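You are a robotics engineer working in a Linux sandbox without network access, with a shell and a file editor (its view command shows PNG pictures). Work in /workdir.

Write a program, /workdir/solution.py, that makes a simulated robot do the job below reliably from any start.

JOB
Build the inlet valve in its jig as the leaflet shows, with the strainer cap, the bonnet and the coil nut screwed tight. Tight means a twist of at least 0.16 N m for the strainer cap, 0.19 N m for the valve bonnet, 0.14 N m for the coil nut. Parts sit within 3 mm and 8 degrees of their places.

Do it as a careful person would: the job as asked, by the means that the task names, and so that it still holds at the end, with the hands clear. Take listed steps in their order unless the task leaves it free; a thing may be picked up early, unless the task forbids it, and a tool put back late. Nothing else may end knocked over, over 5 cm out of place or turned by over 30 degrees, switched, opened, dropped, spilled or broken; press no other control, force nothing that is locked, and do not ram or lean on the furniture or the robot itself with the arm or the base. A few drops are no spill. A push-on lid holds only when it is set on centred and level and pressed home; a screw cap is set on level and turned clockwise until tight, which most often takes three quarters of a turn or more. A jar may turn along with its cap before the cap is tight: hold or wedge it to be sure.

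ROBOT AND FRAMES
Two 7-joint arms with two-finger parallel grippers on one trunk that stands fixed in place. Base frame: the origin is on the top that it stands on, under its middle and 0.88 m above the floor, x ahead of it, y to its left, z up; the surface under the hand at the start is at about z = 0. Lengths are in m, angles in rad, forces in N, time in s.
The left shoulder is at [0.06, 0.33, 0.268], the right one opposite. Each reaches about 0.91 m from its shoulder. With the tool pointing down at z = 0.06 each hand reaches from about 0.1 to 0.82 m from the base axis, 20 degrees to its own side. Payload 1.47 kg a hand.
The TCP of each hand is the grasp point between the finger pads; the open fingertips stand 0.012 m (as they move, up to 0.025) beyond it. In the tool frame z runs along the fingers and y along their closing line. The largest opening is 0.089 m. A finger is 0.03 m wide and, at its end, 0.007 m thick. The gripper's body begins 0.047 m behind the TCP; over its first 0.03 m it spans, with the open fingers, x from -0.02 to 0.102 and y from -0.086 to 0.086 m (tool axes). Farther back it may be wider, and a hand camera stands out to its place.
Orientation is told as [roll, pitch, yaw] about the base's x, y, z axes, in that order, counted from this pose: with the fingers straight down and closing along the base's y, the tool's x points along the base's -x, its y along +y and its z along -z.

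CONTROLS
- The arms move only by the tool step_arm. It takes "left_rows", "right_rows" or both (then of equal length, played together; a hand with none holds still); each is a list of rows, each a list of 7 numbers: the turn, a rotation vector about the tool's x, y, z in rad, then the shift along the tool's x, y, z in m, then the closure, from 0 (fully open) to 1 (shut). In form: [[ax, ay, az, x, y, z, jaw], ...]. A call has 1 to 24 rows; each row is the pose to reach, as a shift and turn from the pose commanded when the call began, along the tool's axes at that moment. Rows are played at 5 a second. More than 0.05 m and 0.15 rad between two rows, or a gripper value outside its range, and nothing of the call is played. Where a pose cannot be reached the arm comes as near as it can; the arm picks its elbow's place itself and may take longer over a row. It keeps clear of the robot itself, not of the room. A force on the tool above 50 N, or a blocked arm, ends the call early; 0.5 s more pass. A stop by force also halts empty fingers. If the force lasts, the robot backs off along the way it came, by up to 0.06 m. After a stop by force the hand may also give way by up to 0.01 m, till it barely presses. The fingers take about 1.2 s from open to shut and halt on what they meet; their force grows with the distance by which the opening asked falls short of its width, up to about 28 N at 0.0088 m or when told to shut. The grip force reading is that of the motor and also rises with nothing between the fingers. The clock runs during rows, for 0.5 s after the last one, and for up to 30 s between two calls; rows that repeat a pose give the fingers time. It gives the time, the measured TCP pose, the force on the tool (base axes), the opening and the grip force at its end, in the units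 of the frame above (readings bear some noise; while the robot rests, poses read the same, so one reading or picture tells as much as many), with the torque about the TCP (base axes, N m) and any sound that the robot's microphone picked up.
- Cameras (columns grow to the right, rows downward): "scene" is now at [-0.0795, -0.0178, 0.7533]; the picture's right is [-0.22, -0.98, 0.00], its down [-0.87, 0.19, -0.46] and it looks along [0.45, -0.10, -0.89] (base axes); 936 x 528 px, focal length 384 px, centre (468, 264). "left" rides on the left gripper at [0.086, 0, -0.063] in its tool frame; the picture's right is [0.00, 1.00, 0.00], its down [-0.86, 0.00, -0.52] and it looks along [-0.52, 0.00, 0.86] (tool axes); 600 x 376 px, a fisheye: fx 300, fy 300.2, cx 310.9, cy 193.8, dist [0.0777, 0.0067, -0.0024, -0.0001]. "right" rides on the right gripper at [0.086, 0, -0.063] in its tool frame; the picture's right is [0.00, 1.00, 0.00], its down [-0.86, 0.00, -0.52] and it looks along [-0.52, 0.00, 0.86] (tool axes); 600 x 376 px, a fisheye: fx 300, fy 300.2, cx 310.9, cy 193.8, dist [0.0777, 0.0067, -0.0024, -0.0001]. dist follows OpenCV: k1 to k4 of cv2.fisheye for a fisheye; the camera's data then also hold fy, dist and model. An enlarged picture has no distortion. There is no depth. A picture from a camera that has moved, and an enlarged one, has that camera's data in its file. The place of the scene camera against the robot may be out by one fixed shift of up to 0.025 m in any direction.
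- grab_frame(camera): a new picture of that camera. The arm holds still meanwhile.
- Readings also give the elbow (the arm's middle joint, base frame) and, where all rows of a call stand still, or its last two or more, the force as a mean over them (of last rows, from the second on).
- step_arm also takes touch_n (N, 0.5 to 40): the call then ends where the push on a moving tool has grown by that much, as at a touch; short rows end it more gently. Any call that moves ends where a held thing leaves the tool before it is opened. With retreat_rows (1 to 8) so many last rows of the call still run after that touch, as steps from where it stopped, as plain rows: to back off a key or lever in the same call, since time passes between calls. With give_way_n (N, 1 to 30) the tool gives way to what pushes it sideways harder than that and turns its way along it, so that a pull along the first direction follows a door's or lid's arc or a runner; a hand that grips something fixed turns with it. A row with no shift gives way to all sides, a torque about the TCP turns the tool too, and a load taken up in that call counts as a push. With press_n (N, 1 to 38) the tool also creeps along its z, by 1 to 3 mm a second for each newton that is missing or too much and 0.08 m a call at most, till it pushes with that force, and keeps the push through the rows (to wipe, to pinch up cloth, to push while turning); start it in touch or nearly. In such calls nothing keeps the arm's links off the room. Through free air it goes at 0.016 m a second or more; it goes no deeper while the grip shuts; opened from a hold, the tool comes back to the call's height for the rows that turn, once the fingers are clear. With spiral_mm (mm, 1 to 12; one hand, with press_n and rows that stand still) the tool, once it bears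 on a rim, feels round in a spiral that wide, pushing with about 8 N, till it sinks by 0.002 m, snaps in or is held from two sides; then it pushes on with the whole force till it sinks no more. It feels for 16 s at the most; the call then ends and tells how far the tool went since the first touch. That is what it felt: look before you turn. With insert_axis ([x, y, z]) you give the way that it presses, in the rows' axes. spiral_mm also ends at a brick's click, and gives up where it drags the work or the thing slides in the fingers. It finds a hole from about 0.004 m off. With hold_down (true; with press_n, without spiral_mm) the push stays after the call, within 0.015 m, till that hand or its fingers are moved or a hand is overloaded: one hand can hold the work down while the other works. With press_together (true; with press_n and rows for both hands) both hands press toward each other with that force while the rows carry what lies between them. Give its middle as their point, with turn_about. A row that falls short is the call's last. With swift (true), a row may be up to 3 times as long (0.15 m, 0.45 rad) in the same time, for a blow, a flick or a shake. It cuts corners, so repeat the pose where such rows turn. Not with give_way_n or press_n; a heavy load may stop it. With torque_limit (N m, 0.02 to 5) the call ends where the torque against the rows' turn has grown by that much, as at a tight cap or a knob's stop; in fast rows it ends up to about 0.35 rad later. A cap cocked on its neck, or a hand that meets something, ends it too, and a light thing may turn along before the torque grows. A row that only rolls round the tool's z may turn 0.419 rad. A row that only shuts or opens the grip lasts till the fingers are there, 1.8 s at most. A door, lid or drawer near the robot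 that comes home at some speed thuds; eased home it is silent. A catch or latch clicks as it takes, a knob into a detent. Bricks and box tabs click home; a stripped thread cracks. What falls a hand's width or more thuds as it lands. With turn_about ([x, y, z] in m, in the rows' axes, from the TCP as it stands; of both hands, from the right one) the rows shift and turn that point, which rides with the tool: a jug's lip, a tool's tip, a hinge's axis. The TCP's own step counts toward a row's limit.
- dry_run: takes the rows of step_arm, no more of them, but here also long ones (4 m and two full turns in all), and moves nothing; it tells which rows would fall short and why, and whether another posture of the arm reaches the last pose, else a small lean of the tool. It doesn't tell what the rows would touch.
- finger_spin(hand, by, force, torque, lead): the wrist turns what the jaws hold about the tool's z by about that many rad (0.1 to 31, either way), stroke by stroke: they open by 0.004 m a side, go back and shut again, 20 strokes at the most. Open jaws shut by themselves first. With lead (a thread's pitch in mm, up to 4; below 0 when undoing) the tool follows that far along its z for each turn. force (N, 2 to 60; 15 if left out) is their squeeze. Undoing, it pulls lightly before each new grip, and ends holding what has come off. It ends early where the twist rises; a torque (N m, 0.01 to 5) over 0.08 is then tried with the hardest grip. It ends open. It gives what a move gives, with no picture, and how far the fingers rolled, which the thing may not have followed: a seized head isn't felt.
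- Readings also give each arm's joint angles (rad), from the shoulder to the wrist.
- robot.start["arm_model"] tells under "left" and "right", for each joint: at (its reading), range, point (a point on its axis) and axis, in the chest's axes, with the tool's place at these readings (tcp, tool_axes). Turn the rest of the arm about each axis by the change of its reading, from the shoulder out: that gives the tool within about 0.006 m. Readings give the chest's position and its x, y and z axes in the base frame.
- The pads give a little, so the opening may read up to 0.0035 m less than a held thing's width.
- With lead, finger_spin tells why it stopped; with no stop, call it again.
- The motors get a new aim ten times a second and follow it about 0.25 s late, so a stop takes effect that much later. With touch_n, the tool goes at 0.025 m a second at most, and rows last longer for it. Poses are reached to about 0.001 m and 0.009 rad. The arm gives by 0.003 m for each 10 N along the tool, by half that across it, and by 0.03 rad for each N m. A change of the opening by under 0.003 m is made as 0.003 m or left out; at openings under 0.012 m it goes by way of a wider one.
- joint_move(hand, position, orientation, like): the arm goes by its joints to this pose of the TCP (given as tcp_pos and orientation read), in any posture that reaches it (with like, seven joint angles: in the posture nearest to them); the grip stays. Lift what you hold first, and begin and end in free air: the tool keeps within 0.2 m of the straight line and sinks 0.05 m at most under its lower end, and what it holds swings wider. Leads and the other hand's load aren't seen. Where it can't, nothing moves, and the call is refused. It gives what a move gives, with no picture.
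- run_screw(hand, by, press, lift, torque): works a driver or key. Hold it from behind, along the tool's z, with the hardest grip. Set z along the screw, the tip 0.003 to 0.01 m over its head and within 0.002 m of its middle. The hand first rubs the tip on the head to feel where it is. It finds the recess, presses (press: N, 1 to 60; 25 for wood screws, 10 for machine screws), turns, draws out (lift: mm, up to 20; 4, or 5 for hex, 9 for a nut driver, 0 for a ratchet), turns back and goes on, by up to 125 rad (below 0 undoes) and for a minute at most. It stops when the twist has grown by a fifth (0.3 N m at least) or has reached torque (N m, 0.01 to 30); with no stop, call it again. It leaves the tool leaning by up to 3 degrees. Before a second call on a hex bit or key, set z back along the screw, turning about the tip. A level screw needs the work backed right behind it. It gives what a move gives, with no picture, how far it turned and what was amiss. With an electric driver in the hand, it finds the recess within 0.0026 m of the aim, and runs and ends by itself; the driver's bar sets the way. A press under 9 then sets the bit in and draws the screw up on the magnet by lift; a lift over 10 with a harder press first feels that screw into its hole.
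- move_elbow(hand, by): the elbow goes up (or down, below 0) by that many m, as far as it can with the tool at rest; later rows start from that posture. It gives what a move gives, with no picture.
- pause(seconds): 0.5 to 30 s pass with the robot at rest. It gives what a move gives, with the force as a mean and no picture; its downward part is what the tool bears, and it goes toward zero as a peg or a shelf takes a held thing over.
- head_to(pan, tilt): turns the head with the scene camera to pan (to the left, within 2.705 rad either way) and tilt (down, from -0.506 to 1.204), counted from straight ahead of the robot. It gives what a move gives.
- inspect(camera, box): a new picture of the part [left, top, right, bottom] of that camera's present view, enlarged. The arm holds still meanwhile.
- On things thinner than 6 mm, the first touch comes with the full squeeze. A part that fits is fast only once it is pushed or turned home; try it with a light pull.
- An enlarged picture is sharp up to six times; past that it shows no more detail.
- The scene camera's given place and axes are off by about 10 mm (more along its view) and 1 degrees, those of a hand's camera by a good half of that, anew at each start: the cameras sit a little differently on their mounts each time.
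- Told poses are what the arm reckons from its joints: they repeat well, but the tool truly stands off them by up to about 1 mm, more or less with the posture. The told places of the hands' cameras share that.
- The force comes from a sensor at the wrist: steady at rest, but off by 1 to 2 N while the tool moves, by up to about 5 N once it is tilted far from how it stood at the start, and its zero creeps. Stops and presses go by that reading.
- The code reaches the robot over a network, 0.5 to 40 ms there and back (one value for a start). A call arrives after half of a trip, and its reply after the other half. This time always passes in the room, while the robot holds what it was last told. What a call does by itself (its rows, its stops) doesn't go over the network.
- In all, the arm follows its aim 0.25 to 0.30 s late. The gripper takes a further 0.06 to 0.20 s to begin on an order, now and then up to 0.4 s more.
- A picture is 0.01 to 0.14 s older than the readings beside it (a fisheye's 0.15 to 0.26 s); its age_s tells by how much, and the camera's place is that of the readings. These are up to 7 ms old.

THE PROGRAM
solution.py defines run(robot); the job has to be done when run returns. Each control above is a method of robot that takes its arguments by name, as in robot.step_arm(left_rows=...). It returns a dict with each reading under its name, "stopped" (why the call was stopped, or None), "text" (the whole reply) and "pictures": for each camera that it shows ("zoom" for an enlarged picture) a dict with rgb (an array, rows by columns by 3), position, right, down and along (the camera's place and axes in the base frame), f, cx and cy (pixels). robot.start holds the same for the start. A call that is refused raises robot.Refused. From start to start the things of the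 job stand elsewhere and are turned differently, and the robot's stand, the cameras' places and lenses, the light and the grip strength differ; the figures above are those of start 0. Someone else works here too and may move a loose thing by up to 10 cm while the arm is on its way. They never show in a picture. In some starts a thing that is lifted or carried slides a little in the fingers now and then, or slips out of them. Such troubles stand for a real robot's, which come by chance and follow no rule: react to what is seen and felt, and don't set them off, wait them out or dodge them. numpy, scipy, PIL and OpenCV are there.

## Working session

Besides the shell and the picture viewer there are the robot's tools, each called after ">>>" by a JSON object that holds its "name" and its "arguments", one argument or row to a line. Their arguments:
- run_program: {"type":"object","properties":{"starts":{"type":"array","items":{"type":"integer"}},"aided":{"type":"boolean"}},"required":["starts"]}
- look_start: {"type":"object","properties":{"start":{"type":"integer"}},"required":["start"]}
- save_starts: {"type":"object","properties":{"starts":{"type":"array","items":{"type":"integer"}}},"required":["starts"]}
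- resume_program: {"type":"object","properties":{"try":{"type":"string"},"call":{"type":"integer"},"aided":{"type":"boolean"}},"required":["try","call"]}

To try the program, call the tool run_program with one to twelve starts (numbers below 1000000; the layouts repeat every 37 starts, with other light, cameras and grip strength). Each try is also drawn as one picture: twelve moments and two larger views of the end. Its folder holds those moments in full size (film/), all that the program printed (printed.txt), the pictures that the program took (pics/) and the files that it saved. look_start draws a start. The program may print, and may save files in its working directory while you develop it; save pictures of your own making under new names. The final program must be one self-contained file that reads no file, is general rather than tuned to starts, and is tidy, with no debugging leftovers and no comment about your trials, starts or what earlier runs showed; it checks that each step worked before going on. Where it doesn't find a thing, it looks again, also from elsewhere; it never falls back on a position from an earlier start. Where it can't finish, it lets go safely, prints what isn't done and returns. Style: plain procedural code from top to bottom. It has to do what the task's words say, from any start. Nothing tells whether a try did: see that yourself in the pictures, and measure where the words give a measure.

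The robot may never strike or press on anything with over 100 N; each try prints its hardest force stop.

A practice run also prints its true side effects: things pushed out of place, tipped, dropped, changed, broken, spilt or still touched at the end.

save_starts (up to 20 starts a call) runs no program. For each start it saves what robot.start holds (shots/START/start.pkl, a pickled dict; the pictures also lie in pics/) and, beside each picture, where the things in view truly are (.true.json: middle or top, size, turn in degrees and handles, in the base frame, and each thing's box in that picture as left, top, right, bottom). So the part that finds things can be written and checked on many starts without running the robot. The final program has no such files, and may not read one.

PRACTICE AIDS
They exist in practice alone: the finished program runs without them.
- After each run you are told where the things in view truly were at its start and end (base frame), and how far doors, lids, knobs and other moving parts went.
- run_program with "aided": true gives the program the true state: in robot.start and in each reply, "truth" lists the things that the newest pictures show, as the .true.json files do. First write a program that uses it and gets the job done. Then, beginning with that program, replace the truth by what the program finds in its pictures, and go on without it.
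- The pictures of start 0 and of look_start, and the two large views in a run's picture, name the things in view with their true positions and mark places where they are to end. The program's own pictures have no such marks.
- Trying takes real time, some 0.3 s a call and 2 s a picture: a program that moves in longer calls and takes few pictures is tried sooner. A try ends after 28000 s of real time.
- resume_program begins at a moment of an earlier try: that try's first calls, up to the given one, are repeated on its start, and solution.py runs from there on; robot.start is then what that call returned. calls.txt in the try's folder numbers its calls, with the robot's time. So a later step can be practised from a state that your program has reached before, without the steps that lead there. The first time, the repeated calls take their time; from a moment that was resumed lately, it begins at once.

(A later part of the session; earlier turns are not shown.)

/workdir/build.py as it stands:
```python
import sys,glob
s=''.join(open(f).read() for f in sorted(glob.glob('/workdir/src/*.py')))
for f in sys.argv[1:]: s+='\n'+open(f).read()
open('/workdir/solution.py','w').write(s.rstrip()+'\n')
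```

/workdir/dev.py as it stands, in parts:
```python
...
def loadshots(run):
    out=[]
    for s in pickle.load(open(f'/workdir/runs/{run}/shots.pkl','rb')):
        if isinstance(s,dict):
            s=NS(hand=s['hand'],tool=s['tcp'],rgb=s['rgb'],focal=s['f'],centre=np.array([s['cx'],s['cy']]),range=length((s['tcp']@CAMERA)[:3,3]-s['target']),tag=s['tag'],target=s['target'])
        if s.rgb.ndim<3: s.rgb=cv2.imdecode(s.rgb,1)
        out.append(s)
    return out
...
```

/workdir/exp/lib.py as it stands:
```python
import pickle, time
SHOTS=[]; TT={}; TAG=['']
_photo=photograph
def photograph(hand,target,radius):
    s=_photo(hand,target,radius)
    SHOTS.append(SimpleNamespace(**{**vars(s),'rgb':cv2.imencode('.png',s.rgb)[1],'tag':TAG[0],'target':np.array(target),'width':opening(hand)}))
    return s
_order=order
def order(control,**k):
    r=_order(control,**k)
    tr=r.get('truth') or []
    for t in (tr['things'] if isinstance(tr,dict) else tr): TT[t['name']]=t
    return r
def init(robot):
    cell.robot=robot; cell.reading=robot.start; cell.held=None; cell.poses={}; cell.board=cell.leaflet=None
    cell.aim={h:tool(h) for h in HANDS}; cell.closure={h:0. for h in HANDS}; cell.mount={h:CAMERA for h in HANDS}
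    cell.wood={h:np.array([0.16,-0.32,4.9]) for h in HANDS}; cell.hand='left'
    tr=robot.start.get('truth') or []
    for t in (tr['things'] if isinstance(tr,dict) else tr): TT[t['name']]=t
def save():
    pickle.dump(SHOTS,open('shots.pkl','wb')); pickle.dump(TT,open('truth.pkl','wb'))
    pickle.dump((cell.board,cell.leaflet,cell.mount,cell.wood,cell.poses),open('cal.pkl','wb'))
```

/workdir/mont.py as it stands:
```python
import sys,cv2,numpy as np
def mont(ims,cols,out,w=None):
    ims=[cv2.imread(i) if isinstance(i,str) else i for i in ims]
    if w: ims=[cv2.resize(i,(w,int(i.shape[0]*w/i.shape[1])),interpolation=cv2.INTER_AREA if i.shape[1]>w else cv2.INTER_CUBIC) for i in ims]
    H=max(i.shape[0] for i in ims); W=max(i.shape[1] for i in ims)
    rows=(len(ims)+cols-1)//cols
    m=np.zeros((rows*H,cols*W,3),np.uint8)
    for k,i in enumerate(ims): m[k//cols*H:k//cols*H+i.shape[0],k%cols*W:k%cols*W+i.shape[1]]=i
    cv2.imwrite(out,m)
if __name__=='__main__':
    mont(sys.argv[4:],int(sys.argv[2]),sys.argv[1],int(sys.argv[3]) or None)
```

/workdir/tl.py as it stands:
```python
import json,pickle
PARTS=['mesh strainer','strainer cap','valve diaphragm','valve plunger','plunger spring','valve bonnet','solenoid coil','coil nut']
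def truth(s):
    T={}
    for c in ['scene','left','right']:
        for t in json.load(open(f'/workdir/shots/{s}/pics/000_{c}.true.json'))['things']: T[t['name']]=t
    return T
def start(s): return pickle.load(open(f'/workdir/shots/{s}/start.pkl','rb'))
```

>>> {"name": "run_program", "arguments": {
  "starts": [77,81,82,84,88,90,91,97,98,99,105,109],
  "aided": true
}}

```text
start 77: the program ran to its end; ended at 188 s after 155 calls; force stops 0; side effects: none; picture: runs/014_start77/film.png
truly, at the start (base frame, m): mesh strainer middle [0.386, 0.001, 0.03], turned 30.0 degrees; valve diaphragm middle [0.196, -0.194, 0.022], turned -115.0 degrees; valve plunger middle [0.241, 0.015, 0.033], turned 0.0 degrees; plunger spring middle [0.283, 0.038, 0.02], turned -53.0 degrees; solenoid coil middle [0.292, -0.287, 0.03], turned 178.0 degrees; strainer cap middle [0.334, 0.118, 0.024], turned -106.0 degrees; valve bonnet middle [0.401, -0.188, 0.029], turned -20.0 degrees; coil nut middle [0.149, -0.113, 0.01], turned 77.0 degrees; power switch middle [0.314, -0.445, 0.246], turned to 0.0 degrees (shut 0.0, open 70.0); humidity dial middle [0.315, -0.485, 0.348], turned to 0.0 degrees (shut 0.0, open 270.0); blower switch middle [0.314, -0.525, 0.246], turned to 0.0 degrees (shut 0.0, open 70.0); inlet valve body middle [0.265, -0.119, 0.03], turned -90.0 degrees; water valve lever middle [0.206, -0.475, 0.065], turned to 0.0 degrees (shut 0.0, open 90.0); valve kit board middle [0.3, -0.12, 0.015], turned -90.0 degrees; valve leaflet middle [0.59, -0.097, 0.133], turned -84.0 degrees; water panel carton middle [0.323, 0.338, 0.082], turned -90.0 degrees
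truly, at the end (base frame, m): mesh strainer middle [0.386, 0.001, 0.03], turned 30.0 degrees; valve diaphragm middle [0.196, -0.194, 0.022], turned -115.0 degrees; valve plunger middle [0.241, 0.015, 0.033], turned 0.0 degrees; plunger spring middle [0.283, 0.038, 0.02], turned -53.0 degrees; solenoid coil middle [0.292, -0.287, 0.03], turned 178.0 degrees; strainer cap middle [0.334, 0.118, 0.024], turned -106.0 degrees; valve bonnet middle [0.401, -0.188, 0.029], turned -20.0 degrees; coil nut middle [0.149, -0.113, 0.01], turned 77.0 degrees; inlet valve body middle [0.265, -0.119, 0.03], turned -90.0 degrees; valve kit board middle [0.3, -0.12, 0.015], turned -90.0 degrees; humidity dial middle [0.315, -0.485, 0.348], turned to 0.0 degrees (shut 0.0, open 270.0); power switch middle [0.314, -0.445, 0.246], turned to 0.0 degrees (shut 0.0, open 70.0); water valve lever middle [0.206, -0.475, 0.065], turned to 0.0 degrees (shut 0.0, open 90.0); valve leaflet middle [0.59, -0.097, 0.133], turned -84.0 degrees; blower switch middle [0.314, -0.525, 0.246], turned to 0.0 degrees (shut 0.0, open 70.0)
truly, parts that move: power switch turns from 0 (shut) to 70 (open) degrees: 0 at the start, 0 to 0 on the way, 0 at the end; humidity dial turns from 0 (shut) to 270 (open) degrees: 0 at the start, 0 to 0 on the way, 0 at the end; blower switch turns from 0 (shut) to 70 (open) degrees: 0 at the start, 0 to 0 on the way, 0 at the end; water valve lever turns from 0 (shut) to 90 (open) degrees: 0 at the start, 0 to 0 on the way, 0 at the end
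158 187.9

start 81: the program ran to its end; ended at 201 s after 160 calls; force stops 0; side effects: none; picture: runs/014_start81/film.png
truly, at the start (base frame, m): mesh strainer middle [0.41, 0.148, 0.008], turned -32.0 degrees; valve diaphragm middle [0.174, 0.102, 0.022], turned -134.0 degrees; valve plunger middle [0.298, -0.244, 0.033], turned 64.0 degrees; plunger spring middle [0.326, -0.121, 0.02], turned -43.0 degrees; solenoid coil middle [0.401, -0.208, 0.03], turned -170.0 degrees; strainer cap middle [0.202, -0.196, 0.024], turned 59.0 degrees; valve bonnet middle [0.406, -0.33, 0.029], turned -176.0 degrees; coil nut middle [0.18, -0.262, 0.019], turned -118.0 degrees; humidity dial middle [0.315, -0.485, 0.348], turned to 0.0 degrees (shut 0.0, open 270.0); power switch middle [0.314, -0.445, 0.246], turned to 0.0 degrees (shut 0.0, open 70.0); blower switch middle [0.314, -0.525, 0.246], turned to 0.0 degrees (shut 0.0, open 70.0); valve leaflet middle [0.603, -0.039, 0.133], turned -95.0 degrees; water valve lever middle [0.206, -0.475, 0.065], turned to 0.0 degrees (shut 0.0, open 90.0); inlet valve body middle [0.265, -0.119, 0.03], turned -90.0 degrees; valve kit board middle [0.3, -0.12, 0.015], turned -90.0 degrees; water panel carton middle [0.323, 0.338, 0.082], turned -90.0 degrees
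truly, at the end (base frame, m): mesh strainer middle [0.41, 0.148, 0.008], turned -32.0 degrees; valve diaphragm middle [0.174, 0.102, 0.022], turned -134.0 degrees; valve plunger middle [0.298, -0.244, 0.033], turned 64.0 degrees; plunger spring middle [0.326, -0.121, 0.02], turned -43.0 degrees; solenoid coil middle [0.401, -0.208, 0.03], turned -170.0 degrees; strainer cap middle [0.202, -0.196, 0.024], turned 59.0 degrees; valve bonnet middle [0.406, -0.33, 0.029], turned -176.0 degrees; coil nut middle [0.18, -0.262, 0.019], turned -118.0 degrees; inlet valve body middle [0.265, -0.119, 0.03], turned -90.0 degrees; valve kit board middle [0.3, -0.12, 0.015], turned -90.0 degrees; water valve lever middle [0.206, -0.475, 0.065], turned to 0.0 degrees (shut 0.0, open 90.0); power switch middle [0.314, -0.445, 0.246], turned to 0.0 degrees (shut 0.0, open 70.0); humidity dial middle [0.315, -0.485, 0.348], turned to 0.0 degrees (shut 0.0, open 270.0); blower switch middle [0.314, -0.525, 0.246], turned to 0.0 degrees (shut 0.0, open 70.0); valve leaflet middle [0.603, -0.039, 0.133], turned -95.0 degrees
truly, parts that move: humidity dial turns from 0 (shut) to 270 (open) degrees: 0 at the start, 0 to 0 on the way, 0 at the end; power switch turns from 0 (shut) to 70 (open) degrees: 0 at the start, 0 to 0 on the way, 0 at the end; blower switch turns from 0 (shut) to 70 (open) degrees: 0 at the start, 0 to 0 on the way, 0 at the end; water valve lever turns from 0 (shut) to 90 (open) degrees: 0 at the start, 0 to 0 on the way, 0 at the end
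164 200.5

start 82: the program ran to its end; ended at 182 s after 156 calls; force stops 0; side effects: none; picture: runs/014_start82/film.png
truly, at the start (base frame, m): mesh strainer middle [0.424, 0.06, 0.03], turned 155.0 degrees; valve diaphragm middle [0.219, -0.262, 0.022], turned -41.0 degrees; valve plunger middle [0.402, 0.024, 0.033], turned 157.0 degrees; plunger spring middle [0.319, -0.226, 0.02], turned -123.0 degrees; solenoid coil middle [0.455, -0.187, 0.025], turned 74.0 degrees; strainer cap middle [0.41, -0.253, 0.024], turned 158.0 degrees; valve bonnet middle [0.165, -0.08, 0.029], turned -94.0 degrees; coil nut middle [0.42, -0.345, 0.019], turned -163.0 degrees; power switch middle [0.314, -0.445, 0.246], turned to 0.0 degrees (shut 0.0, open 70.0); humidity dial middle [0.315, -0.485, 0.348], turned to 0.0 degrees (shut 0.0, open 270.0); blower switch middle [0.314, -0.525, 0.246], turned to 0.0 degrees (shut 0.0, open 70.0); valve leaflet middle [0.618, -0.165, 0.133], turned -87.0 degrees; water valve lever middle [0.206, -0.475, 0.065], turned to 0.0 degrees (shut 0.0, open 90.0); water panel carton middle [0.323, 0.338, 0.082], turned -90.0 degrees; inlet valve body middle [0.265, -0.119, 0.03], turned -90.0 degrees; valve kit board middle [0.3, -0.12, 0.015], turned -90.0 degrees
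truly, at the end (base frame, m): mesh strainer middle [0.424, 0.06, 0.03], turned 155.0 degrees; valve diaphragm middle [0.219, -0.262, 0.022], turned -41.0 degrees; valve plunger middle [0.402, 0.024, 0.033], turned 157.0 degrees; plunger spring middle [0.319, -0.226, 0.02], turned -123.0 degrees; solenoid coil middle [0.455, -0.187, 0.025], turned 74.0 degrees; strainer cap middle [0.41, -0.253, 0.024], turned 158.0 degrees; valve bonnet middle [0.165, -0.08, 0.029], turned -94.0 degrees; coil nut middle [0.42, -0.345, 0.019], turned -163.0 degrees; inlet valve body middle [0.265, -0.119, 0.03], turned -90.0 degrees; valve kit board middle [0.3, -0.12, 0.015], turned -90.0 degrees; water valve lever middle [0.206, -0.475, 0.065], turned to 0.0 degrees (shut 0.0, open 90.0); power switch middle [0.314, -0.445, 0.246], turned to 0.0 degrees (shut 0.0, open 70.0); humidity dial middle [0.315, -0.485, 0.348], turned to 0.0 degrees (shut 0.0, open 270.0); blower switch middle [0.314, -0.525, 0.246], turned to 0.0 degrees (shut 0.0, open 70.0); valve leaflet middle [0.618, -0.165, 0.133], turned -87.0 degrees
truly, parts that move: power switch turns from 0 (shut) to 70 (open) degrees: 0 at the start, 0 to 0 on the way, 0 at the end; humidity dial turns from 0 (shut) to 270 (open) degrees: 0 at the start, 0 to 0 on the way, 0 at the end; blower switch turns from 0 (shut) to 70 (open) degrees: 0 at the start, 0 to 0 on the way, 0 at the end; water valve lever turns from 0 (shut) to 90 (open) degrees: 0 at the start, 0 to 0 on the way, 0 at the end
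153 182.2

start 84: the program ran to its end; ended at 194 s after 155 calls; force stops 0; side effects: none; picture: runs/014_start84/film.png
truly, at the start (base frame, m): mesh strainer middle [0.366, -0.158, 0.03], turned 56.0 degrees; valve diaphragm middle [0.416, -0.034, 0.022], turned 50.0 degrees; valve plunger middle [0.241, -0.243, 0.033], turned -28.0 degrees; plunger spring middle [0.429, -0.193, 0.02], turned 142.0 degrees; solenoid coil middle [0.146, -0.114, 0.026], turned -41.0 degrees; strainer cap middle [0.196, 0.056, 0.024], turned 168.0 degrees; valve bonnet middle [0.379, -0.266, 0.029], turned -133.0 degrees; coil nut middle [0.301, -0.33, 0.019], turned 119.0 degrees; power switch middle [0.314, -0.445, 0.246], turned to 0.0 degrees (shut 0.0, open 70.0); humidity dial middle [0.315, -0.485, 0.348], turned to 0.0 degrees (shut 0.0, open 270.0); blower switch middle [0.314, -0.525, 0.246], turned to 0.0 degrees (shut 0.0, open 70.0); valve leaflet middle [0.634, -0.148, 0.133], turned -73.0 degrees; valve kit board middle [0.3, -0.12, 0.015], turned -90.0 degrees; inlet valve body middle [0.265, -0.119, 0.03], turned -90.0 degrees; water valve lever middle [0.206, -0.475, 0.065], turned to 0.0 degrees (shut 0.0, open 90.0)
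truly, at the end (base frame, m): mesh strainer middle [0.366, -0.158, 0.03], turned 56.0 degrees; valve diaphragm middle [0.416, -0.034, 0.022], turned 50.0 degrees; valve plunger middle [0.241, -0.243, 0.033], turned -28.0 degrees; plunger spring middle [0.429, -0.193, 0.02], turned 142.0 degrees; solenoid coil middle [0.146, -0.114, 0.026], turned -41.0 degrees; strainer cap middle [0.196, 0.056, 0.024], turned 168.0 degrees; valve bonnet middle [0.379, -0.266, 0.029], turned -133.0 degrees; coil nut middle [0.301, -0.33, 0.019], turned 119.0 degrees; water valve lever middle [0.206, -0.475, 0.065], turned to 0.0 degrees (shut 0.0, open 90.0); power switch middle [0.314, -0.445, 0.246], turned to 0.0 degrees (shut 0.0, open 70.0); inlet valve body middle [0.265, -0.119, 0.03], turned -90.0 degrees; valve kit board middle [0.3, -0.12, 0.015], turned -90.0 degrees; blower switch middle [0.314, -0.525, 0.246], turned to 0.0 degrees (shut 0.0, open 70.0); humidity dial middle [0.315, -0.485, 0.348], turned to 0.0 degrees (shut 0.0, open 270.0); valve leaflet middle [0.634, -0.148, 0.133], turned -73.0 degrees
truly, parts that move: power switch turns from 0 (shut) to 70 (open) degrees: 0 at the start, 0 to 0 on the way, 0 at the end; humidity dial turns from 0 (shut) to 270 (open) degrees: 0 at the start, 0 to 0 on the way, 0 at the end; blower switch turns from 0 (shut) to 70 (open) degrees: 0 at the start, 0 to 0 on the way, 0 at the end; water valve lever turns from 0 (shut) to 90 (open) degrees: 0 at the start, 0 to 0 on the way, 0 at the end
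160 193.6

start 88: the program ran to its end; ended at 185 s after 155 calls; force stops 0; side effects: none; picture: runs/014_start88/film.png
truly, at the start (base frame, m): mesh strainer middle [0.316, -0.153, 0.03], turned -123.0 degrees; valve diaphragm middle [0.148, 0.098, 0.016], turned -124.0 degrees; valve plunger middle [0.201, -0.12, 0.033], turned 52.0 degrees; plunger spring middle [0.289, 0.017, 0.02], turned -58.0 degrees; solenoid coil middle [0.173, -0.233, 0.03], turned -156.0 degrees; strainer cap middle [0.344, -0.055, 0.024], turned 165.0 degrees; valve bonnet middle [0.305, 0.083, 0.029], turned 169.0 degrees; coil nut middle [0.179, -0.029, 0.019], turned 93.0 degrees; power switch middle [0.314, -0.445, 0.246], turned to 0.0 degrees (shut 0.0, open 70.0); humidity dial middle [0.315, -0.485, 0.348], turned to 0.0 degrees (shut 0.0, open 270.0); valve leaflet middle [0.577, -0.136, 0.133], turned -94.0 degrees; blower switch middle [0.314, -0.525, 0.246], turned to 0.0 degrees (shut 0.0, open 70.0); inlet valve body middle [0.265, -0.119, 0.03], turned -90.0 degrees; valve kit board middle [0.3, -0.12, 0.015], turned -90.0 degrees; water valve lever middle [0.206, -0.475, 0.065], turned to 0.0 degrees (shut 0.0, open 90.0); water panel carton middle [0.323, 0.338, 0.082], turned -90.0 degrees
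truly, at the end (base frame, m): mesh strainer middle [0.316, -0.153, 0.03], turned -123.0 degrees; valve diaphragm middle [0.148, 0.098, 0.016], turned -124.0 degrees; valve plunger middle [0.201, -0.12, 0.033], turned 52.0 degrees; plunger spring middle [0.289, 0.017, 0.02], turned -58.0 degrees; solenoid coil middle [0.173, -0.233, 0.03], turned -156.0 degrees; strainer cap middle [0.344, -0.055, 0.024], turned 165.0 degrees; valve bonnet middle [0.305, 0.083, 0.029], turned 169.0 degrees; coil nut middle [0.179, -0.029, 0.019], turned 93.0 degrees; inlet valve body middle [0.265, -0.119, 0.03], turned -90.0 degrees; valve kit board middle [0.3, -0.12, 0.015], turned -90.0 degrees; water valve lever middle [0.206, -0.475, 0.065], turned to 0.0 degrees (shut 0.0, open 90.0); power switch middle [0.314, -0.445, 0.246], turned to 0.0 degrees (shut 0.0, open 70.0); humidity dial middle [0.315, -0.485, 0.348], turned to 0.0 degrees (shut 0.0, open 270.0); blower switch middle [0.314, -0.525, 0.246], turned to 0.0 degrees (shut 0.0, open 70.0); valve leaflet middle [0.577, -0.136, 0.133], turned -94.0 degrees
truly, parts that move: power switch turns from 0 (shut) to 70 (open) degrees: 0 at the start, 0 to 0 on the way, 0 at the end; humidity dial turns from 0 (shut) to 270 (open) degrees: 0 at the start, 0 to 0 on the way, 0 at the end; blower switch turns from 0 (shut) to 70 (open) degrees: 0 at the start, 0 to 0 on the way, 0 at the end; water valve lever turns from 0 (shut) to 90 (open) degrees: 0 at the start, 0 to 0 on the way, 0 at the end
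160 184.8

start 90: the program ran to its end; ended at 189 s after 154 calls; force stops 0; side effects: none; picture: runs/014_start90/film.png
truly, at the start (base frame, m): mesh strainer middle [0.356, -0.004, 0.03], turned -20.0 degrees; valve diaphragm middle [0.186, -0.058, 0.022], turned -67.0 degrees; valve plunger middle [0.277, -0.044, 0.033], turned 116.0 degrees; plunger spring middle [0.282, -0.419, 0.008], turned -121.0 degrees; solenoid coil middle [0.221, -0.453, 0.019], turned 170.0 degrees; strainer cap middle [0.323, -0.18, 0.024], turned 87.0 degrees; valve bonnet middle [0.478, -0.158, 0.017], turned -91.0 degrees; coil nut middle [0.352, -0.118, 0.019], turned 58.0 degrees; humidity dial middle [0.315, -0.535, 0.348], turned to 0.0 degrees (shut 0.0, open 270.0); power switch middle [0.314, -0.495, 0.246], turned to 0.0 degrees (shut 0.0, open 70.0); blower switch middle [0.314, -0.575, 0.246], turned to 0.0 degrees (shut 0.0, open 70.0); valve leaflet middle [0.611, -0.192, 0.133], turned -82.0 degrees; water valve lever middle [0.206, -0.525, 0.065], turned to 0.0 degrees (shut 0.0, open 90.0); inlet valve body middle [0.265, -0.169, 0.03], turned -90.0 degrees; valve kit board middle [0.3, -0.17, 0.015], turned -90.0 degrees; water panel carton middle [0.323, 0.288, 0.082], turned -90.0 degrees
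truly, at the end (base frame, m): mesh strainer middle [0.356, -0.004, 0.03], turned -20.0 degrees; valve diaphragm middle [0.186, -0.058, 0.022], turned -67.0 degrees; valve plunger middle [0.277, -0.044, 0.033], turned 116.0 degrees; plunger spring middle [0.282, -0.419, 0.008], turned -121.0 degrees; solenoid coil middle [0.221, -0.453, 0.019], turned 170.0 degrees; strainer cap middle [0.323, -0.18, 0.024], turned 87.0 degrees; valve bonnet middle [0.478, -0.158, 0.017], turned -91.0 degrees; coil nut middle [0.352, -0.118, 0.019], turned 58.0 degrees; water valve lever middle [0.206, -0.525, 0.065], turned to 0.0 degrees (shut 0.0, open 90.0); power switch middle [0.314, -0.495, 0.246], turned to 0.0 degrees (shut 0.0, open 70.0); inlet valve body middle [0.265, -0.169, 0.03], turned -90.0 degrees; valve kit board middle [0.3, -0.17, 0.015], turned -90.0 degrees; blower switch middle [0.314, -0.575, 0.246], turned to 0.0 degrees (shut 0.0, open 70.0); humidity dial middle [0.315, -0.535, 0.348], turned to 0.0 degrees (shut 0.0, open 270.0); valve leaflet middle [0.611, -0.192, 0.133], turned -82.0 degrees
truly, parts that move: humidity dial turns from 0 (shut) to 270 (open) degrees: 0 at the start, 0 to 0 on the way, 0 at the end; power switch turns from 0 (shut) to 70 (open) degrees: 0 at the start, 0 to 0 on the way, 0 at the end; blower switch turns from 0 (shut) to 70 (open) degrees: 0 at the start, 0 to 0 on the way, 0 at the end; water valve lever turns from 0 (shut) to 90 (open) degrees: 0 at the start, 0 to 0 on the way, 0 at the end
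154 189.0

start 91: the program ran to its end; ended at 191 s after 156 calls; force stops 0; side effects: none; picture: runs/014_start91/film.png
truly, at the start (base frame, m): mesh strainer middle [0.359, 0.048, 0.03], turned -150.0 degrees; valve diaphragm middle [0.302, 0.036, 0.022], turned -20.0 degrees; valve plunger middle [0.251, -0.255, 0.033], turned 15.0 degrees; plunger spring middle [0.225, 0.025, 0.02], turned 150.0 degrees; solenoid coil middle [0.385, -0.304, 0.03], turned 16.0 degrees; strainer cap middle [0.132, -0.136, 0.016], turned -89.0 degrees; valve bonnet middle [0.412, -0.164, 0.029], turned 27.0 degrees; coil nut middle [0.305, -0.359, 0.019], turned -56.0 degrees; blower switch middle [0.314, -0.525, 0.246], turned to 0.0 degrees (shut 0.0, open 70.0); humidity dial middle [0.315, -0.485, 0.348], turned to 0.0 degrees (shut 0.0, open 270.0); humidifier door middle [0.268, -0.789, 0.297], turned to 0.1 degrees (shut 0.0, open 112.0); power switch middle [0.314, -0.445, 0.246], turned to 0.0 degrees (shut 0.0, open 70.0); scaly water panel middle [0.338, -0.79, 0.274], turned -90.0 degrees; old pad frame middle [0.338, -0.79, 0.269], turned -90.0 degrees; old distribution tray middle [0.338, -0.79, 0.444], turned -90.0 degrees; water valve lever middle [0.206, -0.475, 0.065], turned to 0.0 degrees (shut 0.0, open 90.0)
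truly, at the end (base frame, m): mesh strainer middle [0.359, 0.048, 0.03], turned -150.0 degrees; valve diaphragm middle [0.302, 0.036, 0.022], turned -20.0 degrees; valve plunger middle [0.251, -0.255, 0.033], turned 15.0 degrees; plunger spring middle [0.225, 0.025, 0.02], turned 150.0 degrees; solenoid coil middle [0.385, -0.304, 0.03], turned 16.0 degrees; strainer cap middle [0.132, -0.136, 0.016], turned -89.0 degrees; valve bonnet middle [0.412, -0.164, 0.029], turned 27.0 degrees; coil nut middle [0.305, -0.359, 0.019], turned -56.0 degrees; water valve lever middle [0.206, -0.475, 0.065], turned to 0.0 degrees (shut 0.0, open 90.0); power switch middle [0.314, -0.445, 0.246], turned to 0.0 degrees (shut 0.0, open 70.0); inlet valve body middle [0.265, -0.119, 0.03], turned -90.0 degrees; valve kit board middle [0.3, -0.12, 0.015], turned -90.0 degrees; blower switch middle [0.314, -0.525, 0.246], turned to 0.0 degrees (shut 0.0, open 70.0); humidity dial middle [0.315, -0.485, 0.348], turned to 0.0 degrees (shut 0.0, open 270.0); valve leaflet middle [0.626, -0.049, 0.133], turned -73.0 degrees
truly, parts that move: blower switch turns from 0 (shut) to 70 (open) degrees: 0 at the start, 0 to 0 on the way, 0 at the end; humidity dial turns from 0 (shut) to 270 (open) degrees: 0 at the start, 0 to 0 on the way, 0 at the end; humidifier door turns from 0 (shut) to 112 (open) degrees: 0.1 at the start, 0.1 to 0.1 on the way, 0.1 at the end; power switch turns from 0 (shut) to 70 (open) degrees: 0 at the start, 0 to 0 on the way, 0 at the end; water valve lever turns from 0 (shut) to 90 (open) degrees: 0 at the start, 0 to 0 on the way, 0 at the end
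168 190.7

start 97: the program ran to its end; ended at 192 s after 152 calls; force stops 0; side effects: none; picture: runs/014_start97/film.png
truly, at the start (base frame, m): mesh strainer middle [0.415, 0.142, 0.008], turned 0.0 degrees; valve diaphragm middle [0.324, -0.115, 0.022], turned -180.0 degrees; valve plunger middle [0.447, 0.067, 0.021], turned 28.0 degrees; plunger spring middle [0.219, -0.37, 0.006], turned -167.0 degrees; solenoid coil middle [0.295, 0.032, 0.03], turned 38.0 degrees; strainer cap middle [0.133, -0.098, 0.016], turned -83.0 degrees; valve bonnet middle [0.402, 0.025, 0.029], turned -56.0 degrees; coil nut middle [0.165, -0.038, 0.019], turned 108.0 degrees; water panel carton middle [0.323, 0.338, 0.082], turned -90.0 degrees; power switch middle [0.314, -0.445, 0.246], turned to 0.0 degrees (shut 0.0, open 70.0); inlet valve body middle [0.265, -0.119, 0.03], turned -90.0 degrees; valve kit board middle [0.3, -0.12, 0.015], turned -90.0 degrees; humidity dial middle [0.315, -0.485, 0.348], turned to 0.0 degrees (shut 0.0, open 270.0); valve leaflet middle [0.622, -0.054, 0.133], turned -82.0 degrees; new pad frame middle [0.392, 0.421, 0.029], turned -92.0 degrees; blower switch middle [0.314, -0.525, 0.246], turned to 0.0 degrees (shut 0.0, open 70.0)
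truly, at the end (base frame, m): mesh strainer middle [0.415, 0.142, 0.008], turned 0.0 degrees; valve diaphragm middle [0.324, -0.115, 0.022], turned -180.0 degrees; valve plunger middle [0.447, 0.067, 0.021], turned 28.0 degrees; plunger spring middle [0.219, -0.37, 0.006], turned -167.0 degrees; solenoid coil middle [0.295, 0.032, 0.03], turned 38.0 degrees; strainer cap middle [0.133, -0.098, 0.016], turned -83.0 degrees; valve bonnet middle [0.402, 0.025, 0.029], turned -56.0 degrees; coil nut middle [0.165, -0.038, 0.019], turned 108.0 degrees; water valve lever middle [0.206, -0.475, 0.065], turned to 0.0 degrees (shut 0.0, open 90.0); power switch middle [0.314, -0.445, 0.246], turned to 0.0 degrees (shut 0.0, open 70.0); inlet valve body middle [0.265, -0.119, 0.03], turned -90.0 degrees; blower switch middle [0.314, -0.525, 0.246], turned to 0.0 degrees (shut 0.0, open 70.0); valve kit board middle [0.3, -0.12, 0.015], turned -90.0 degrees; humidity dial middle [0.315, -0.485, 0.348], turned to 0.0 degrees (shut 0.0, open 270.0)
truly, parts that move: power switch turns from 0 (shut) to 70 (open) degrees: 0 at the start, 0 to 0 on the way, 0 at the end; humidity dial turns from 0 (shut) to 270 (open) degrees: 0 at the start, 0 to 0 on the way, 0 at the end; blower switch turns from 0 (shut) to 70 (open) degrees: 0 at the start, 0 to 0 on the way, 0 at the end; water valve lever turns from 0 (shut) to 90 (open) degrees: 0 at the start, 0 to 0 on the way, 0 at the end
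157 191.8

start 98: the program crashed; ended at 164 s after 127 calls; force stops 0; side effects: none; picture: runs/014_start98/film.png
truly, at the start (base frame, m): mesh strainer middle [0.424, -0.081, 0.03], turned -42.0 degrees; valve diaphragm middle [0.433, 0.089, 0.022], turned 98.0 degrees; valve plunger middle [0.187, -0.328, 0.033], turned -14.0 degrees; plunger spring middle [0.333, -0.095, 0.02], turned 144.0 degrees; solenoid coil middle [0.19, -0.145, 0.03], turned 144.0 degrees; strainer cap middle [0.18, 0.134, 0.018], turned -132.0 degrees; valve bonnet middle [0.334, -0.33, 0.029], turned 101.0 degrees; coil nut middle [0.411, -0.343, 0.019], turned 115.0 degrees; power switch middle [0.314, -0.445, 0.246], turned to 0.0 degrees (shut 0.0, open 70.0); humidity dial middle [0.315, -0.485, 0.348], turned to 0.0 degrees (shut 0.0, open 270.0); blower switch middle [0.314, -0.525, 0.246], turned to 0.0 degrees (shut 0.0, open 70.0); water valve lever middle [0.206, -0.475, 0.065], turned to 0.0 degrees (shut 0.0, open 90.0); valve leaflet middle [0.628, -0.077, 0.133], turned -101.0 degrees; valve kit board middle [0.3, -0.12, 0.015], turned -90.0 degrees; inlet valve body middle [0.265, -0.119, 0.03], turned -90.0 degrees; humidifier door middle [0.268, -0.789, 0.297], turned to 0.1 degrees (shut 0.0, open 112.0)
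truly, at the end (base frame, m): mesh strainer middle [0.424, -0.081, 0.03], turned -42.0 degrees; valve diaphragm middle [0.433, 0.089, 0.022], turned 98.0 degrees; valve plunger middle [0.187, -0.328, 0.033], turned -14.0 degrees; plunger spring middle [0.333, -0.095, 0.02], turned 144.0 degrees; solenoid coil middle [0.19, -0.145, 0.03], turned 144.0 degrees; strainer cap middle [0.18, 0.134, 0.018], turned -132.0 degrees; valve bonnet middle [0.334, -0.33, 0.029], turned 101.0 degrees; coil nut middle [0.411, -0.343, 0.019], turned 115.0 degrees; power switch middle [0.314, -0.445, 0.246], turned to 0.0 degrees (shut 0.0, open 70.0); blower switch middle [0.314, -0.525, 0.246], turned to 0.0 degrees (shut 0.0, open 70.0); water valve lever middle [0.206, -0.475, 0.065], turned to 0.0 degrees (shut 0.0, open 90.0); valve kit board middle [0.3, -0.12, 0.015], turned -90.0 degrees; inlet valve body middle [0.265, -0.119, 0.03], turned -90.0 degrees; humidity dial middle [0.315, -0.485, 0.348], turned to 0.0 degrees (shut 0.0, open 270.0); water panel carton middle [0.323, 0.338, 0.082], turned -90.0 degrees; valve leaflet middle [0.628, -0.077, 0.133], turned -101.0 degrees
truly, parts that move: power switch turns from 0 (shut) to 70 (open) degrees: 0 at the start, 0 to 0 on the way, 0 at the end; humidity dial turns from 0 (shut) to 270 (open) degrees: 0 at the start, 0 to 0 on the way, 0 at the end; blower switch turns from 0 (shut) to 70 (open) degrees: 0 at the start, 0 to 0 on the way, 0 at the end; water valve lever turns from 0 (shut) to 90 (open) degrees: 0 at the start, 0 to 0 on the way, 0 at the end; humidifier door turns from 0 (shut) to 112 (open) degrees: 0.1 at the start, 0.1 to 0.1 on the way, 0.1 at the end
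136 163.7
Traceback (most recent call last):
  File "solution.py", line 987, in run
    s=look_at(h,c,1.5*size(PARTS[n])+0.015,0.17,polar(0.5,np.arctan2(cam[1],cam[0]),0.86),eyes)
  File "solution.py", line 648, in look_at
    if not go_to_best(hand, poses, costs + 100 * hidden):
           ~~~~~~~~~~^^^^^^^^^^^^^^^^^^^^^^^^^^^^^^^^^^^
  File "solution.py", line 561, in go_to_best
    if travel(hand, poses[best], angles[best]):
       ~~~~~~^^^^^^^^^^^^^^^^^^^^^^^^^^^^^^^^^
  File "solution.py", line 551, in travel
    raise Trouble(reply["stopped"])
<run_path>.Trouble: stopped (right hand): the arm was blocked; the commanded pose is now the measured one

start 99: the program ran to its end; ended at 200 s after 163 calls; force stops 0; side effects: none; picture: runs/014_start99/film.png
truly, at the start (base frame, m): mesh strainer middle [0.351, -0.093, 0.03], turned 108.0 degrees; valve diaphragm middle [0.349, 0.097, 0.022], turned -110.0 degrees; valve plunger middle [0.212, 0.141, 0.006], turned -1.0 degrees; plunger spring middle [0.352, -0.229, 0.02], turned 134.0 degrees; solenoid coil middle [0.351, -0.3, 0.03], turned 29.0 degrees; strainer cap middle [0.415, 0.107, 0.024], turned 138.0 degrees; valve bonnet middle [0.188, -0.335, 0.029], turned 4.0 degrees; coil nut middle [0.347, -0.185, 0.019], turned -68.0 degrees; power switch middle [0.314, -0.445, 0.246], turned to 0.0 degrees (shut 0.0, open 70.0); humidity dial middle [0.315, -0.485, 0.348], turned to 0.0 degrees (shut 0.0, open 270.0); blower switch middle [0.314, -0.525, 0.246], turned to 0.0 degrees (shut 0.0, open 70.0); water valve lever middle [0.206, -0.475, 0.065], turned to 0.0 degrees (shut 0.0, open 90.0); valve leaflet middle [0.568, -0.169, 0.133], turned -86.0 degrees; inlet valve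 body middle [0.265, -0.119, 0.03], turned -90.0 degrees; valve kit board middle [0.3, -0.12, 0.015], turned -90.0 degrees; humidifier door middle [0.268, -0.789, 0.297], turned to 0.1 degrees (shut 0.0, open 112.0)
truly, at the end (base frame, m): mesh strainer middle [0.351, -0.093, 0.03], turned 108.0 degrees; valve diaphragm middle [0.349, 0.097, 0.022], turned -110.0 degrees; valve plunger middle [0.212, 0.141, 0.006], turned -1.0 degrees; plunger spring middle [0.352, -0.229, 0.02], turned 134.0 degrees; solenoid coil middle [0.351, -0.3, 0.03], turned 29.0 degrees; strainer cap middle [0.415, 0.107, 0.024], turned 138.0 degrees; valve bonnet middle [0.188, -0.335, 0.029], turned 4.0 degrees; coil nut middle [0.347, -0.185, 0.019], turned -68.0 degrees; inlet valve body middle [0.265, -0.119, 0.03], turned -90.0 degrees; water valve lever middle [0.206, -0.475, 0.065], turned to 0.0 degrees (shut 0.0, open 90.0); valve kit board middle [0.3, -0.12, 0.015], turned -90.0 degrees; power switch middle [0.314, -0.445, 0.246], turned to 0.0 degrees (shut 0.0, open 70.0); blower switch middle [0.314, -0.525, 0.246], turned to 0.0 degrees (shut 0.0, open 70.0); humidity dial middle [0.315, -0.485, 0.348], turned to 0.0 degrees (shut 0.0, open 270.0); valve leaflet middle [0.568, -0.169, 0.133], turned -86.0 degrees
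truly, parts that move: power switch turns from 0 (shut) to 70 (open) degrees: 0 at the start, 0 to 0 on the way, 0 at the end; humidity dial turns from 0 (shut) to 270 (open) degrees: 0 at the start, 0 to 0 on the way, 0 at the end; blower switch turns from 0 (shut) to 70 (open) degrees: 0 at the start, 0 to 0 on the way, 0 at the end; water valve lever turns from 0 (shut) to 90 (open) degrees: 0 at the start, 0 to 0 on the way, 0 at the end; humidifier door turns from 0 (shut) to 112 (open) degrees: 0.1 at the start, 0.1 to 0.1 on the way, 0.1 at the end
176 200.5

start 105: the program ran to its end; ended at 193 s after 153 calls; force stops 0; side effects: none; picture: runs/014_start105/film.png
truly, at the start (base frame, m): mesh strainer middle [0.431, -0.11, 0.03], turned -135.0 degrees; valve diaphragm middle [0.379, -0.245, 0.022], turned 26.0 degrees; valve plunger middle [0.399, -0.169, 0.033], turned -100.0 degrees; plunger spring middle [0.25, -0.372, 0.006], turned -180.0 degrees; solenoid coil middle [0.398, -0.326, 0.03], turned -151.0 degrees; strainer cap middle [0.372, 0.036, 0.024], turned -109.0 degrees; valve bonnet middle [0.196, -0.047, 0.029], turned 39.0 degrees; coil nut middle [0.333, -0.177, 0.019], turned 32.0 degrees; power switch middle [0.314, -0.445, 0.246], turned to 0.0 degrees (shut 0.0, open 70.0); humidity dial middle [0.315, -0.485, 0.348], turned to 0.0 degrees (shut 0.0, open 270.0); blower switch middle [0.314, -0.525, 0.246], turned to 0.0 degrees (shut 0.0, open 70.0); water valve lever middle [0.206, -0.475, 0.065], turned to 0.0 degrees (shut 0.0, open 90.0); valve leaflet middle [0.608, -0.131, 0.133], turned -99.0 degrees; inlet valve body middle [0.265, -0.119, 0.03], turned -90.0 degrees; valve kit board middle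 [0.3, -0.12, 0.015], turned -90.0 degrees; humidifier door middle [0.268, -0.788, 0.297], turned to 0.1 degrees (shut 0.0, open 112.0)
truly, at the end (base frame, m): mesh strainer middle [0.431, -0.11, 0.03], turned -136.0 degrees; valve diaphragm middle [0.379, -0.245, 0.022], turned 26.0 degrees; valve plunger middle [0.399, -0.169, 0.033], turned -100.0 degrees; plunger spring middle [0.25, -0.372, 0.006], turned -180.0 degrees; solenoid coil middle [0.318, -0.269, 0.03], turned -154.0 degrees; strainer cap middle [0.372, 0.036, 0.024], turned -109.0 degrees; valve bonnet middle [0.195, -0.045, 0.029], turned 58.0 degrees; coil nut middle [0.333, -0.177, 0.019], turned 32.0 degrees; water valve lever middle [0.206, -0.475, 0.065], turned to 0.0 degrees (shut 0.0, open 90.0); power switch middle [0.314, -0.445, 0.246], turned to 0.0 degrees (shut 0.0, open 70.0); inlet valve body middle [0.265, -0.119, 0.03], turned -90.0 degrees; blower switch middle [0.314, -0.525, 0.246], turned to 0.0 degrees (shut 0.0, open 70.0); valve kit board middle [0.3, -0.12, 0.015], turned -90.0 degrees; humidity dial middle [0.315, -0.485, 0.348], turned to 0.0 degrees (shut 0.0, open 270.0); valve leaflet middle [0.608, -0.131, 0.133], turned -99.0 degrees
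truly, parts that move: power switch turns from 0 (shut) to 70 (open) degrees: 0 at the start, 0 to 0 on the way, 0 at the end; humidity dial turns from 0 (shut) to 270 (open) degrees: 0 at the start, 0 to 0 on the way, 0 at the end; blower switch turns from 0 (shut) to 70 (open) degrees: 0 at the start, 0 to 0 on the way, 0 at the end; water valve lever turns from 0 (shut) to 90 (open) degrees: 0 at the start, 0 to 0 on the way, 0 at the end; humidifier door turns from 0 (shut) to 112 (open) degrees: 0.1 at the start, 0.1 to 0.1 on the way, 0.1 at the end
159 193.0

start 109: the program ran to its end; ended at 222 s after 165 calls; force stops 0; side effects: none; picture: runs/014_start109/film.png
truly, at the start (base frame, m): mesh strainer middle [0.337, -0.069, 0.03], turned -10.0 degrees; valve diaphragm middle [0.423, -0.33, 0.022], turned -9.0 degrees; valve plunger middle [0.195, -0.303, 0.033], turned 9.0 degrees; plunger spring middle [0.312, -0.387, 0.006], turned -179.0 degrees; solenoid coil middle [0.298, -0.294, 0.03], turned 149.0 degrees; strainer cap middle [0.42, -0.048, 0.024], turned -176.0 degrees; valve bonnet middle [0.434, -0.167, 0.023], turned 166.0 degrees; coil nut middle [0.215, -0.342, 0.019], turned -153.0 degrees; humidifier door middle [0.268, -0.789, 0.297], turned to 0.1 degrees (shut 0.0, open 112.0); old pad frame middle [0.338, -0.79, 0.269], turned -90.0 degrees; blower switch middle [0.314, -0.525, 0.246], turned to 0.0 degrees (shut 0.0, open 70.0); old distribution tray middle [0.338, -0.79, 0.444], turned -90.0 degrees; valve leaflet middle [0.61, -0.092, 0.133], turned -88.0 degrees; humidity dial middle [0.315, -0.485, 0.348], turned to 0.0 degrees (shut 0.0, open 270.0); power switch middle [0.314, -0.445, 0.246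], turned to 0.0 degrees (shut 0.0, open 70.0); water valve lever middle [0.206, -0.475, 0.065], turned to 0.0 degrees (shut 0.0, open 90.0)
truly, at the end (base frame, m): mesh strainer middle [0.337, -0.069, 0.03], turned -10.0 degrees; valve diaphragm middle [0.423, -0.33, 0.022], turned -9.0 degrees; valve plunger middle [0.195, -0.303, 0.033], turned 9.0 degrees; plunger spring middle [0.312, -0.387, 0.006], turned -179.0 degrees; solenoid coil middle [0.346, -0.314, 0.03], turned 113.0 degrees; strainer cap middle [0.42, -0.048, 0.024], turned -176.0 degrees; valve bonnet middle [0.434, -0.167, 0.023], turned 166.0 degrees; coil nut middle [0.215, -0.342, 0.019], turned -153.0 degrees; water valve lever middle [0.206, -0.475, 0.065], turned to 0.0 degrees (shut 0.0, open 90.0); power switch middle [0.314, -0.445, 0.246], turned to 0.0 degrees (shut 0.0, open 70.0); inlet valve body middle [0.265, -0.119, 0.03], turned -90.0 degrees; valve kit board middle [0.3, -0.12, 0.015], turned -90.0 degrees; blower switch middle [0.314, -0.525, 0.246], turned to 0.0 degrees (shut 0.0, open 70.0); humidity dial middle [0.315, -0.485, 0.348], turned to 0.0 degrees (shut 0.0, open 270.0); valve leaflet middle [0.61, -0.092, 0.133], turned -88.0 degrees
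truly, parts that move: humidifier door turns from 0 (shut) to 112 (open) degrees: 0.1 at the start, 0.1 to 0.1 on the way, 0.1 at the end; blower switch turns from 0 (shut) to 70 (open) degrees: 0 at the start, 0 to 0 on the way, 0 at the end; humidity dial turns from 0 (shut) to 270 (open) degrees: 0 at the start, 0 to 0 on the way, 0 at the end; power switch turns from 0 (shut) to 70 (open) degrees: 0 at the start, 0 to 0 on the way, 0 at the end; water valve lever turns from 0 (shut) to 90 (open) degrees: 0 at the start, 0 to 0 on the way, 0 at the end
183 221.7
```

```bash
cd /workdir; tail -n 4 runs/014_start98/calls.txt | cut -c1-420; ls runs/014_start98/film; cat > t4.py <<'E'
from dev import *
import re
for r in (105,109):
    S=loadshots(f'014_start{r}'); print(r,[(s.tag[-4:],np.round(s.target,3).tolist()) for s in S if s.tag=='solenoid coil'][:1],[s.tag[-4:] for s in S[20::3]])
S=loadshots('014_start105'); S2=loadshots('014_start109')
ims=[s.rgb[...,::-1] for X in (S,S2) for s in X if s.tag=='solenoid coil']
mont(ims+['runs/014_start98/film/'+sorted(__import__('os').listdir('runs/014_start98/film'))[-1]],4,'pics/a.png',330)
E
python3 t4.py
```

```text
124 159.6 s pause
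125 159.6 s inspect
126 162.4 s joint_move
127 163.7 s joint_move
00_0s.png
01_11s.png
02_33s.png
03_46s.png
04_60s.png
05_72s.png
06_88s.png
07_102s.png
08_115s.png
09_130s.png
10_155s.png
11_164s.png
105 [('coil', [0.398, -0.326, 0.03])] ['iner', ' cap', 'ragm', 'nger', 'nnet', 'coil', ' nut', 'ring']
109 [('coil', [0.346, -0.314, 0.03])] ['iner', ' cap', 'ragm', 'ring', 'nnet', 'nger', 'coil', ' nut']
```

View /workdir/pics/a.png

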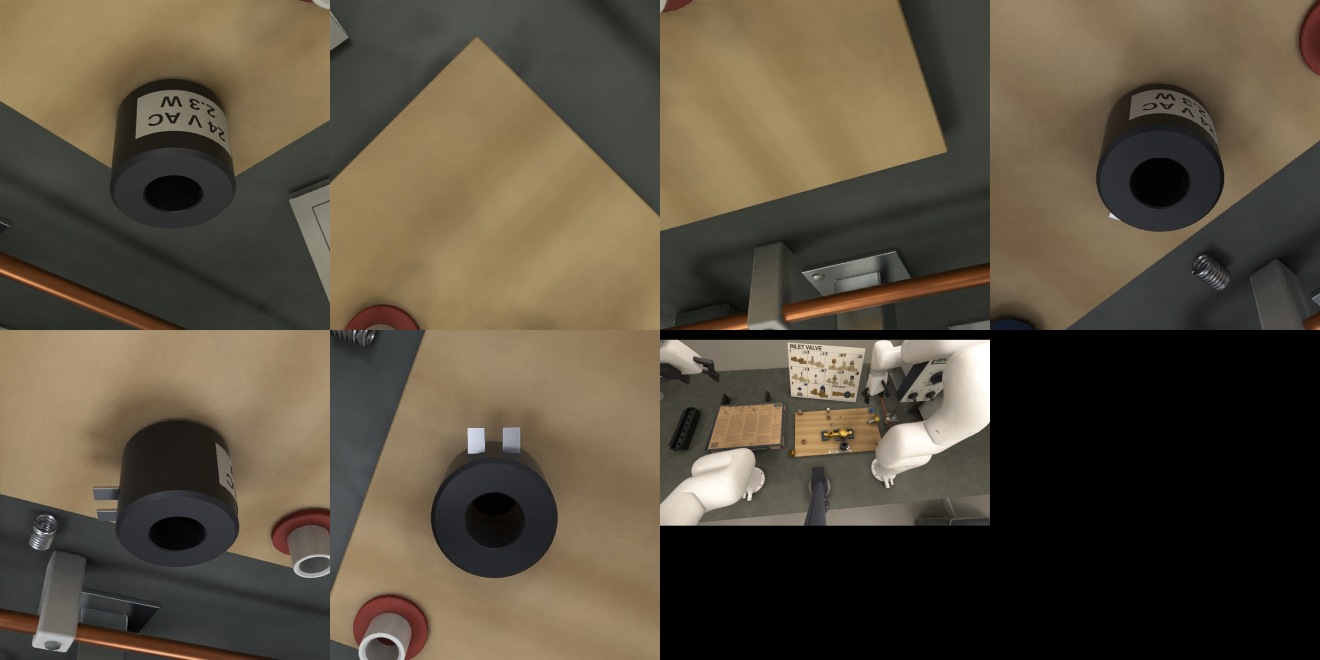

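View /workdir/runs/014_start98/film/11_164s.png

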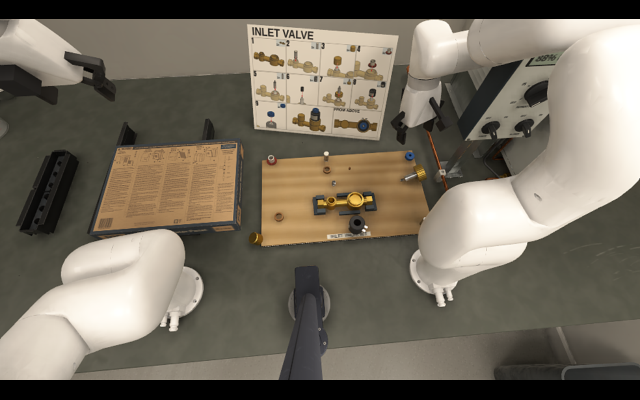

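```bash
cd /workdir; cat > exp/p4.py <<'E'
def run(robot):
    init(robot); print(robot.start['text'][:900]); print(robot.start.keys())
    robot.head_to(pan=-0.8,tilt=0.75); robot.grab_frame(camera='scene'); robot.grab_frame(camera='left')
E
python3 build.py exp/lib.py exp/p4.py; ls runs/014_start98
```

```text
cal.pkl
calls.txt
film
film.png
pics
printed.txt
shots.pkl
solution.py
truth.pkl
```

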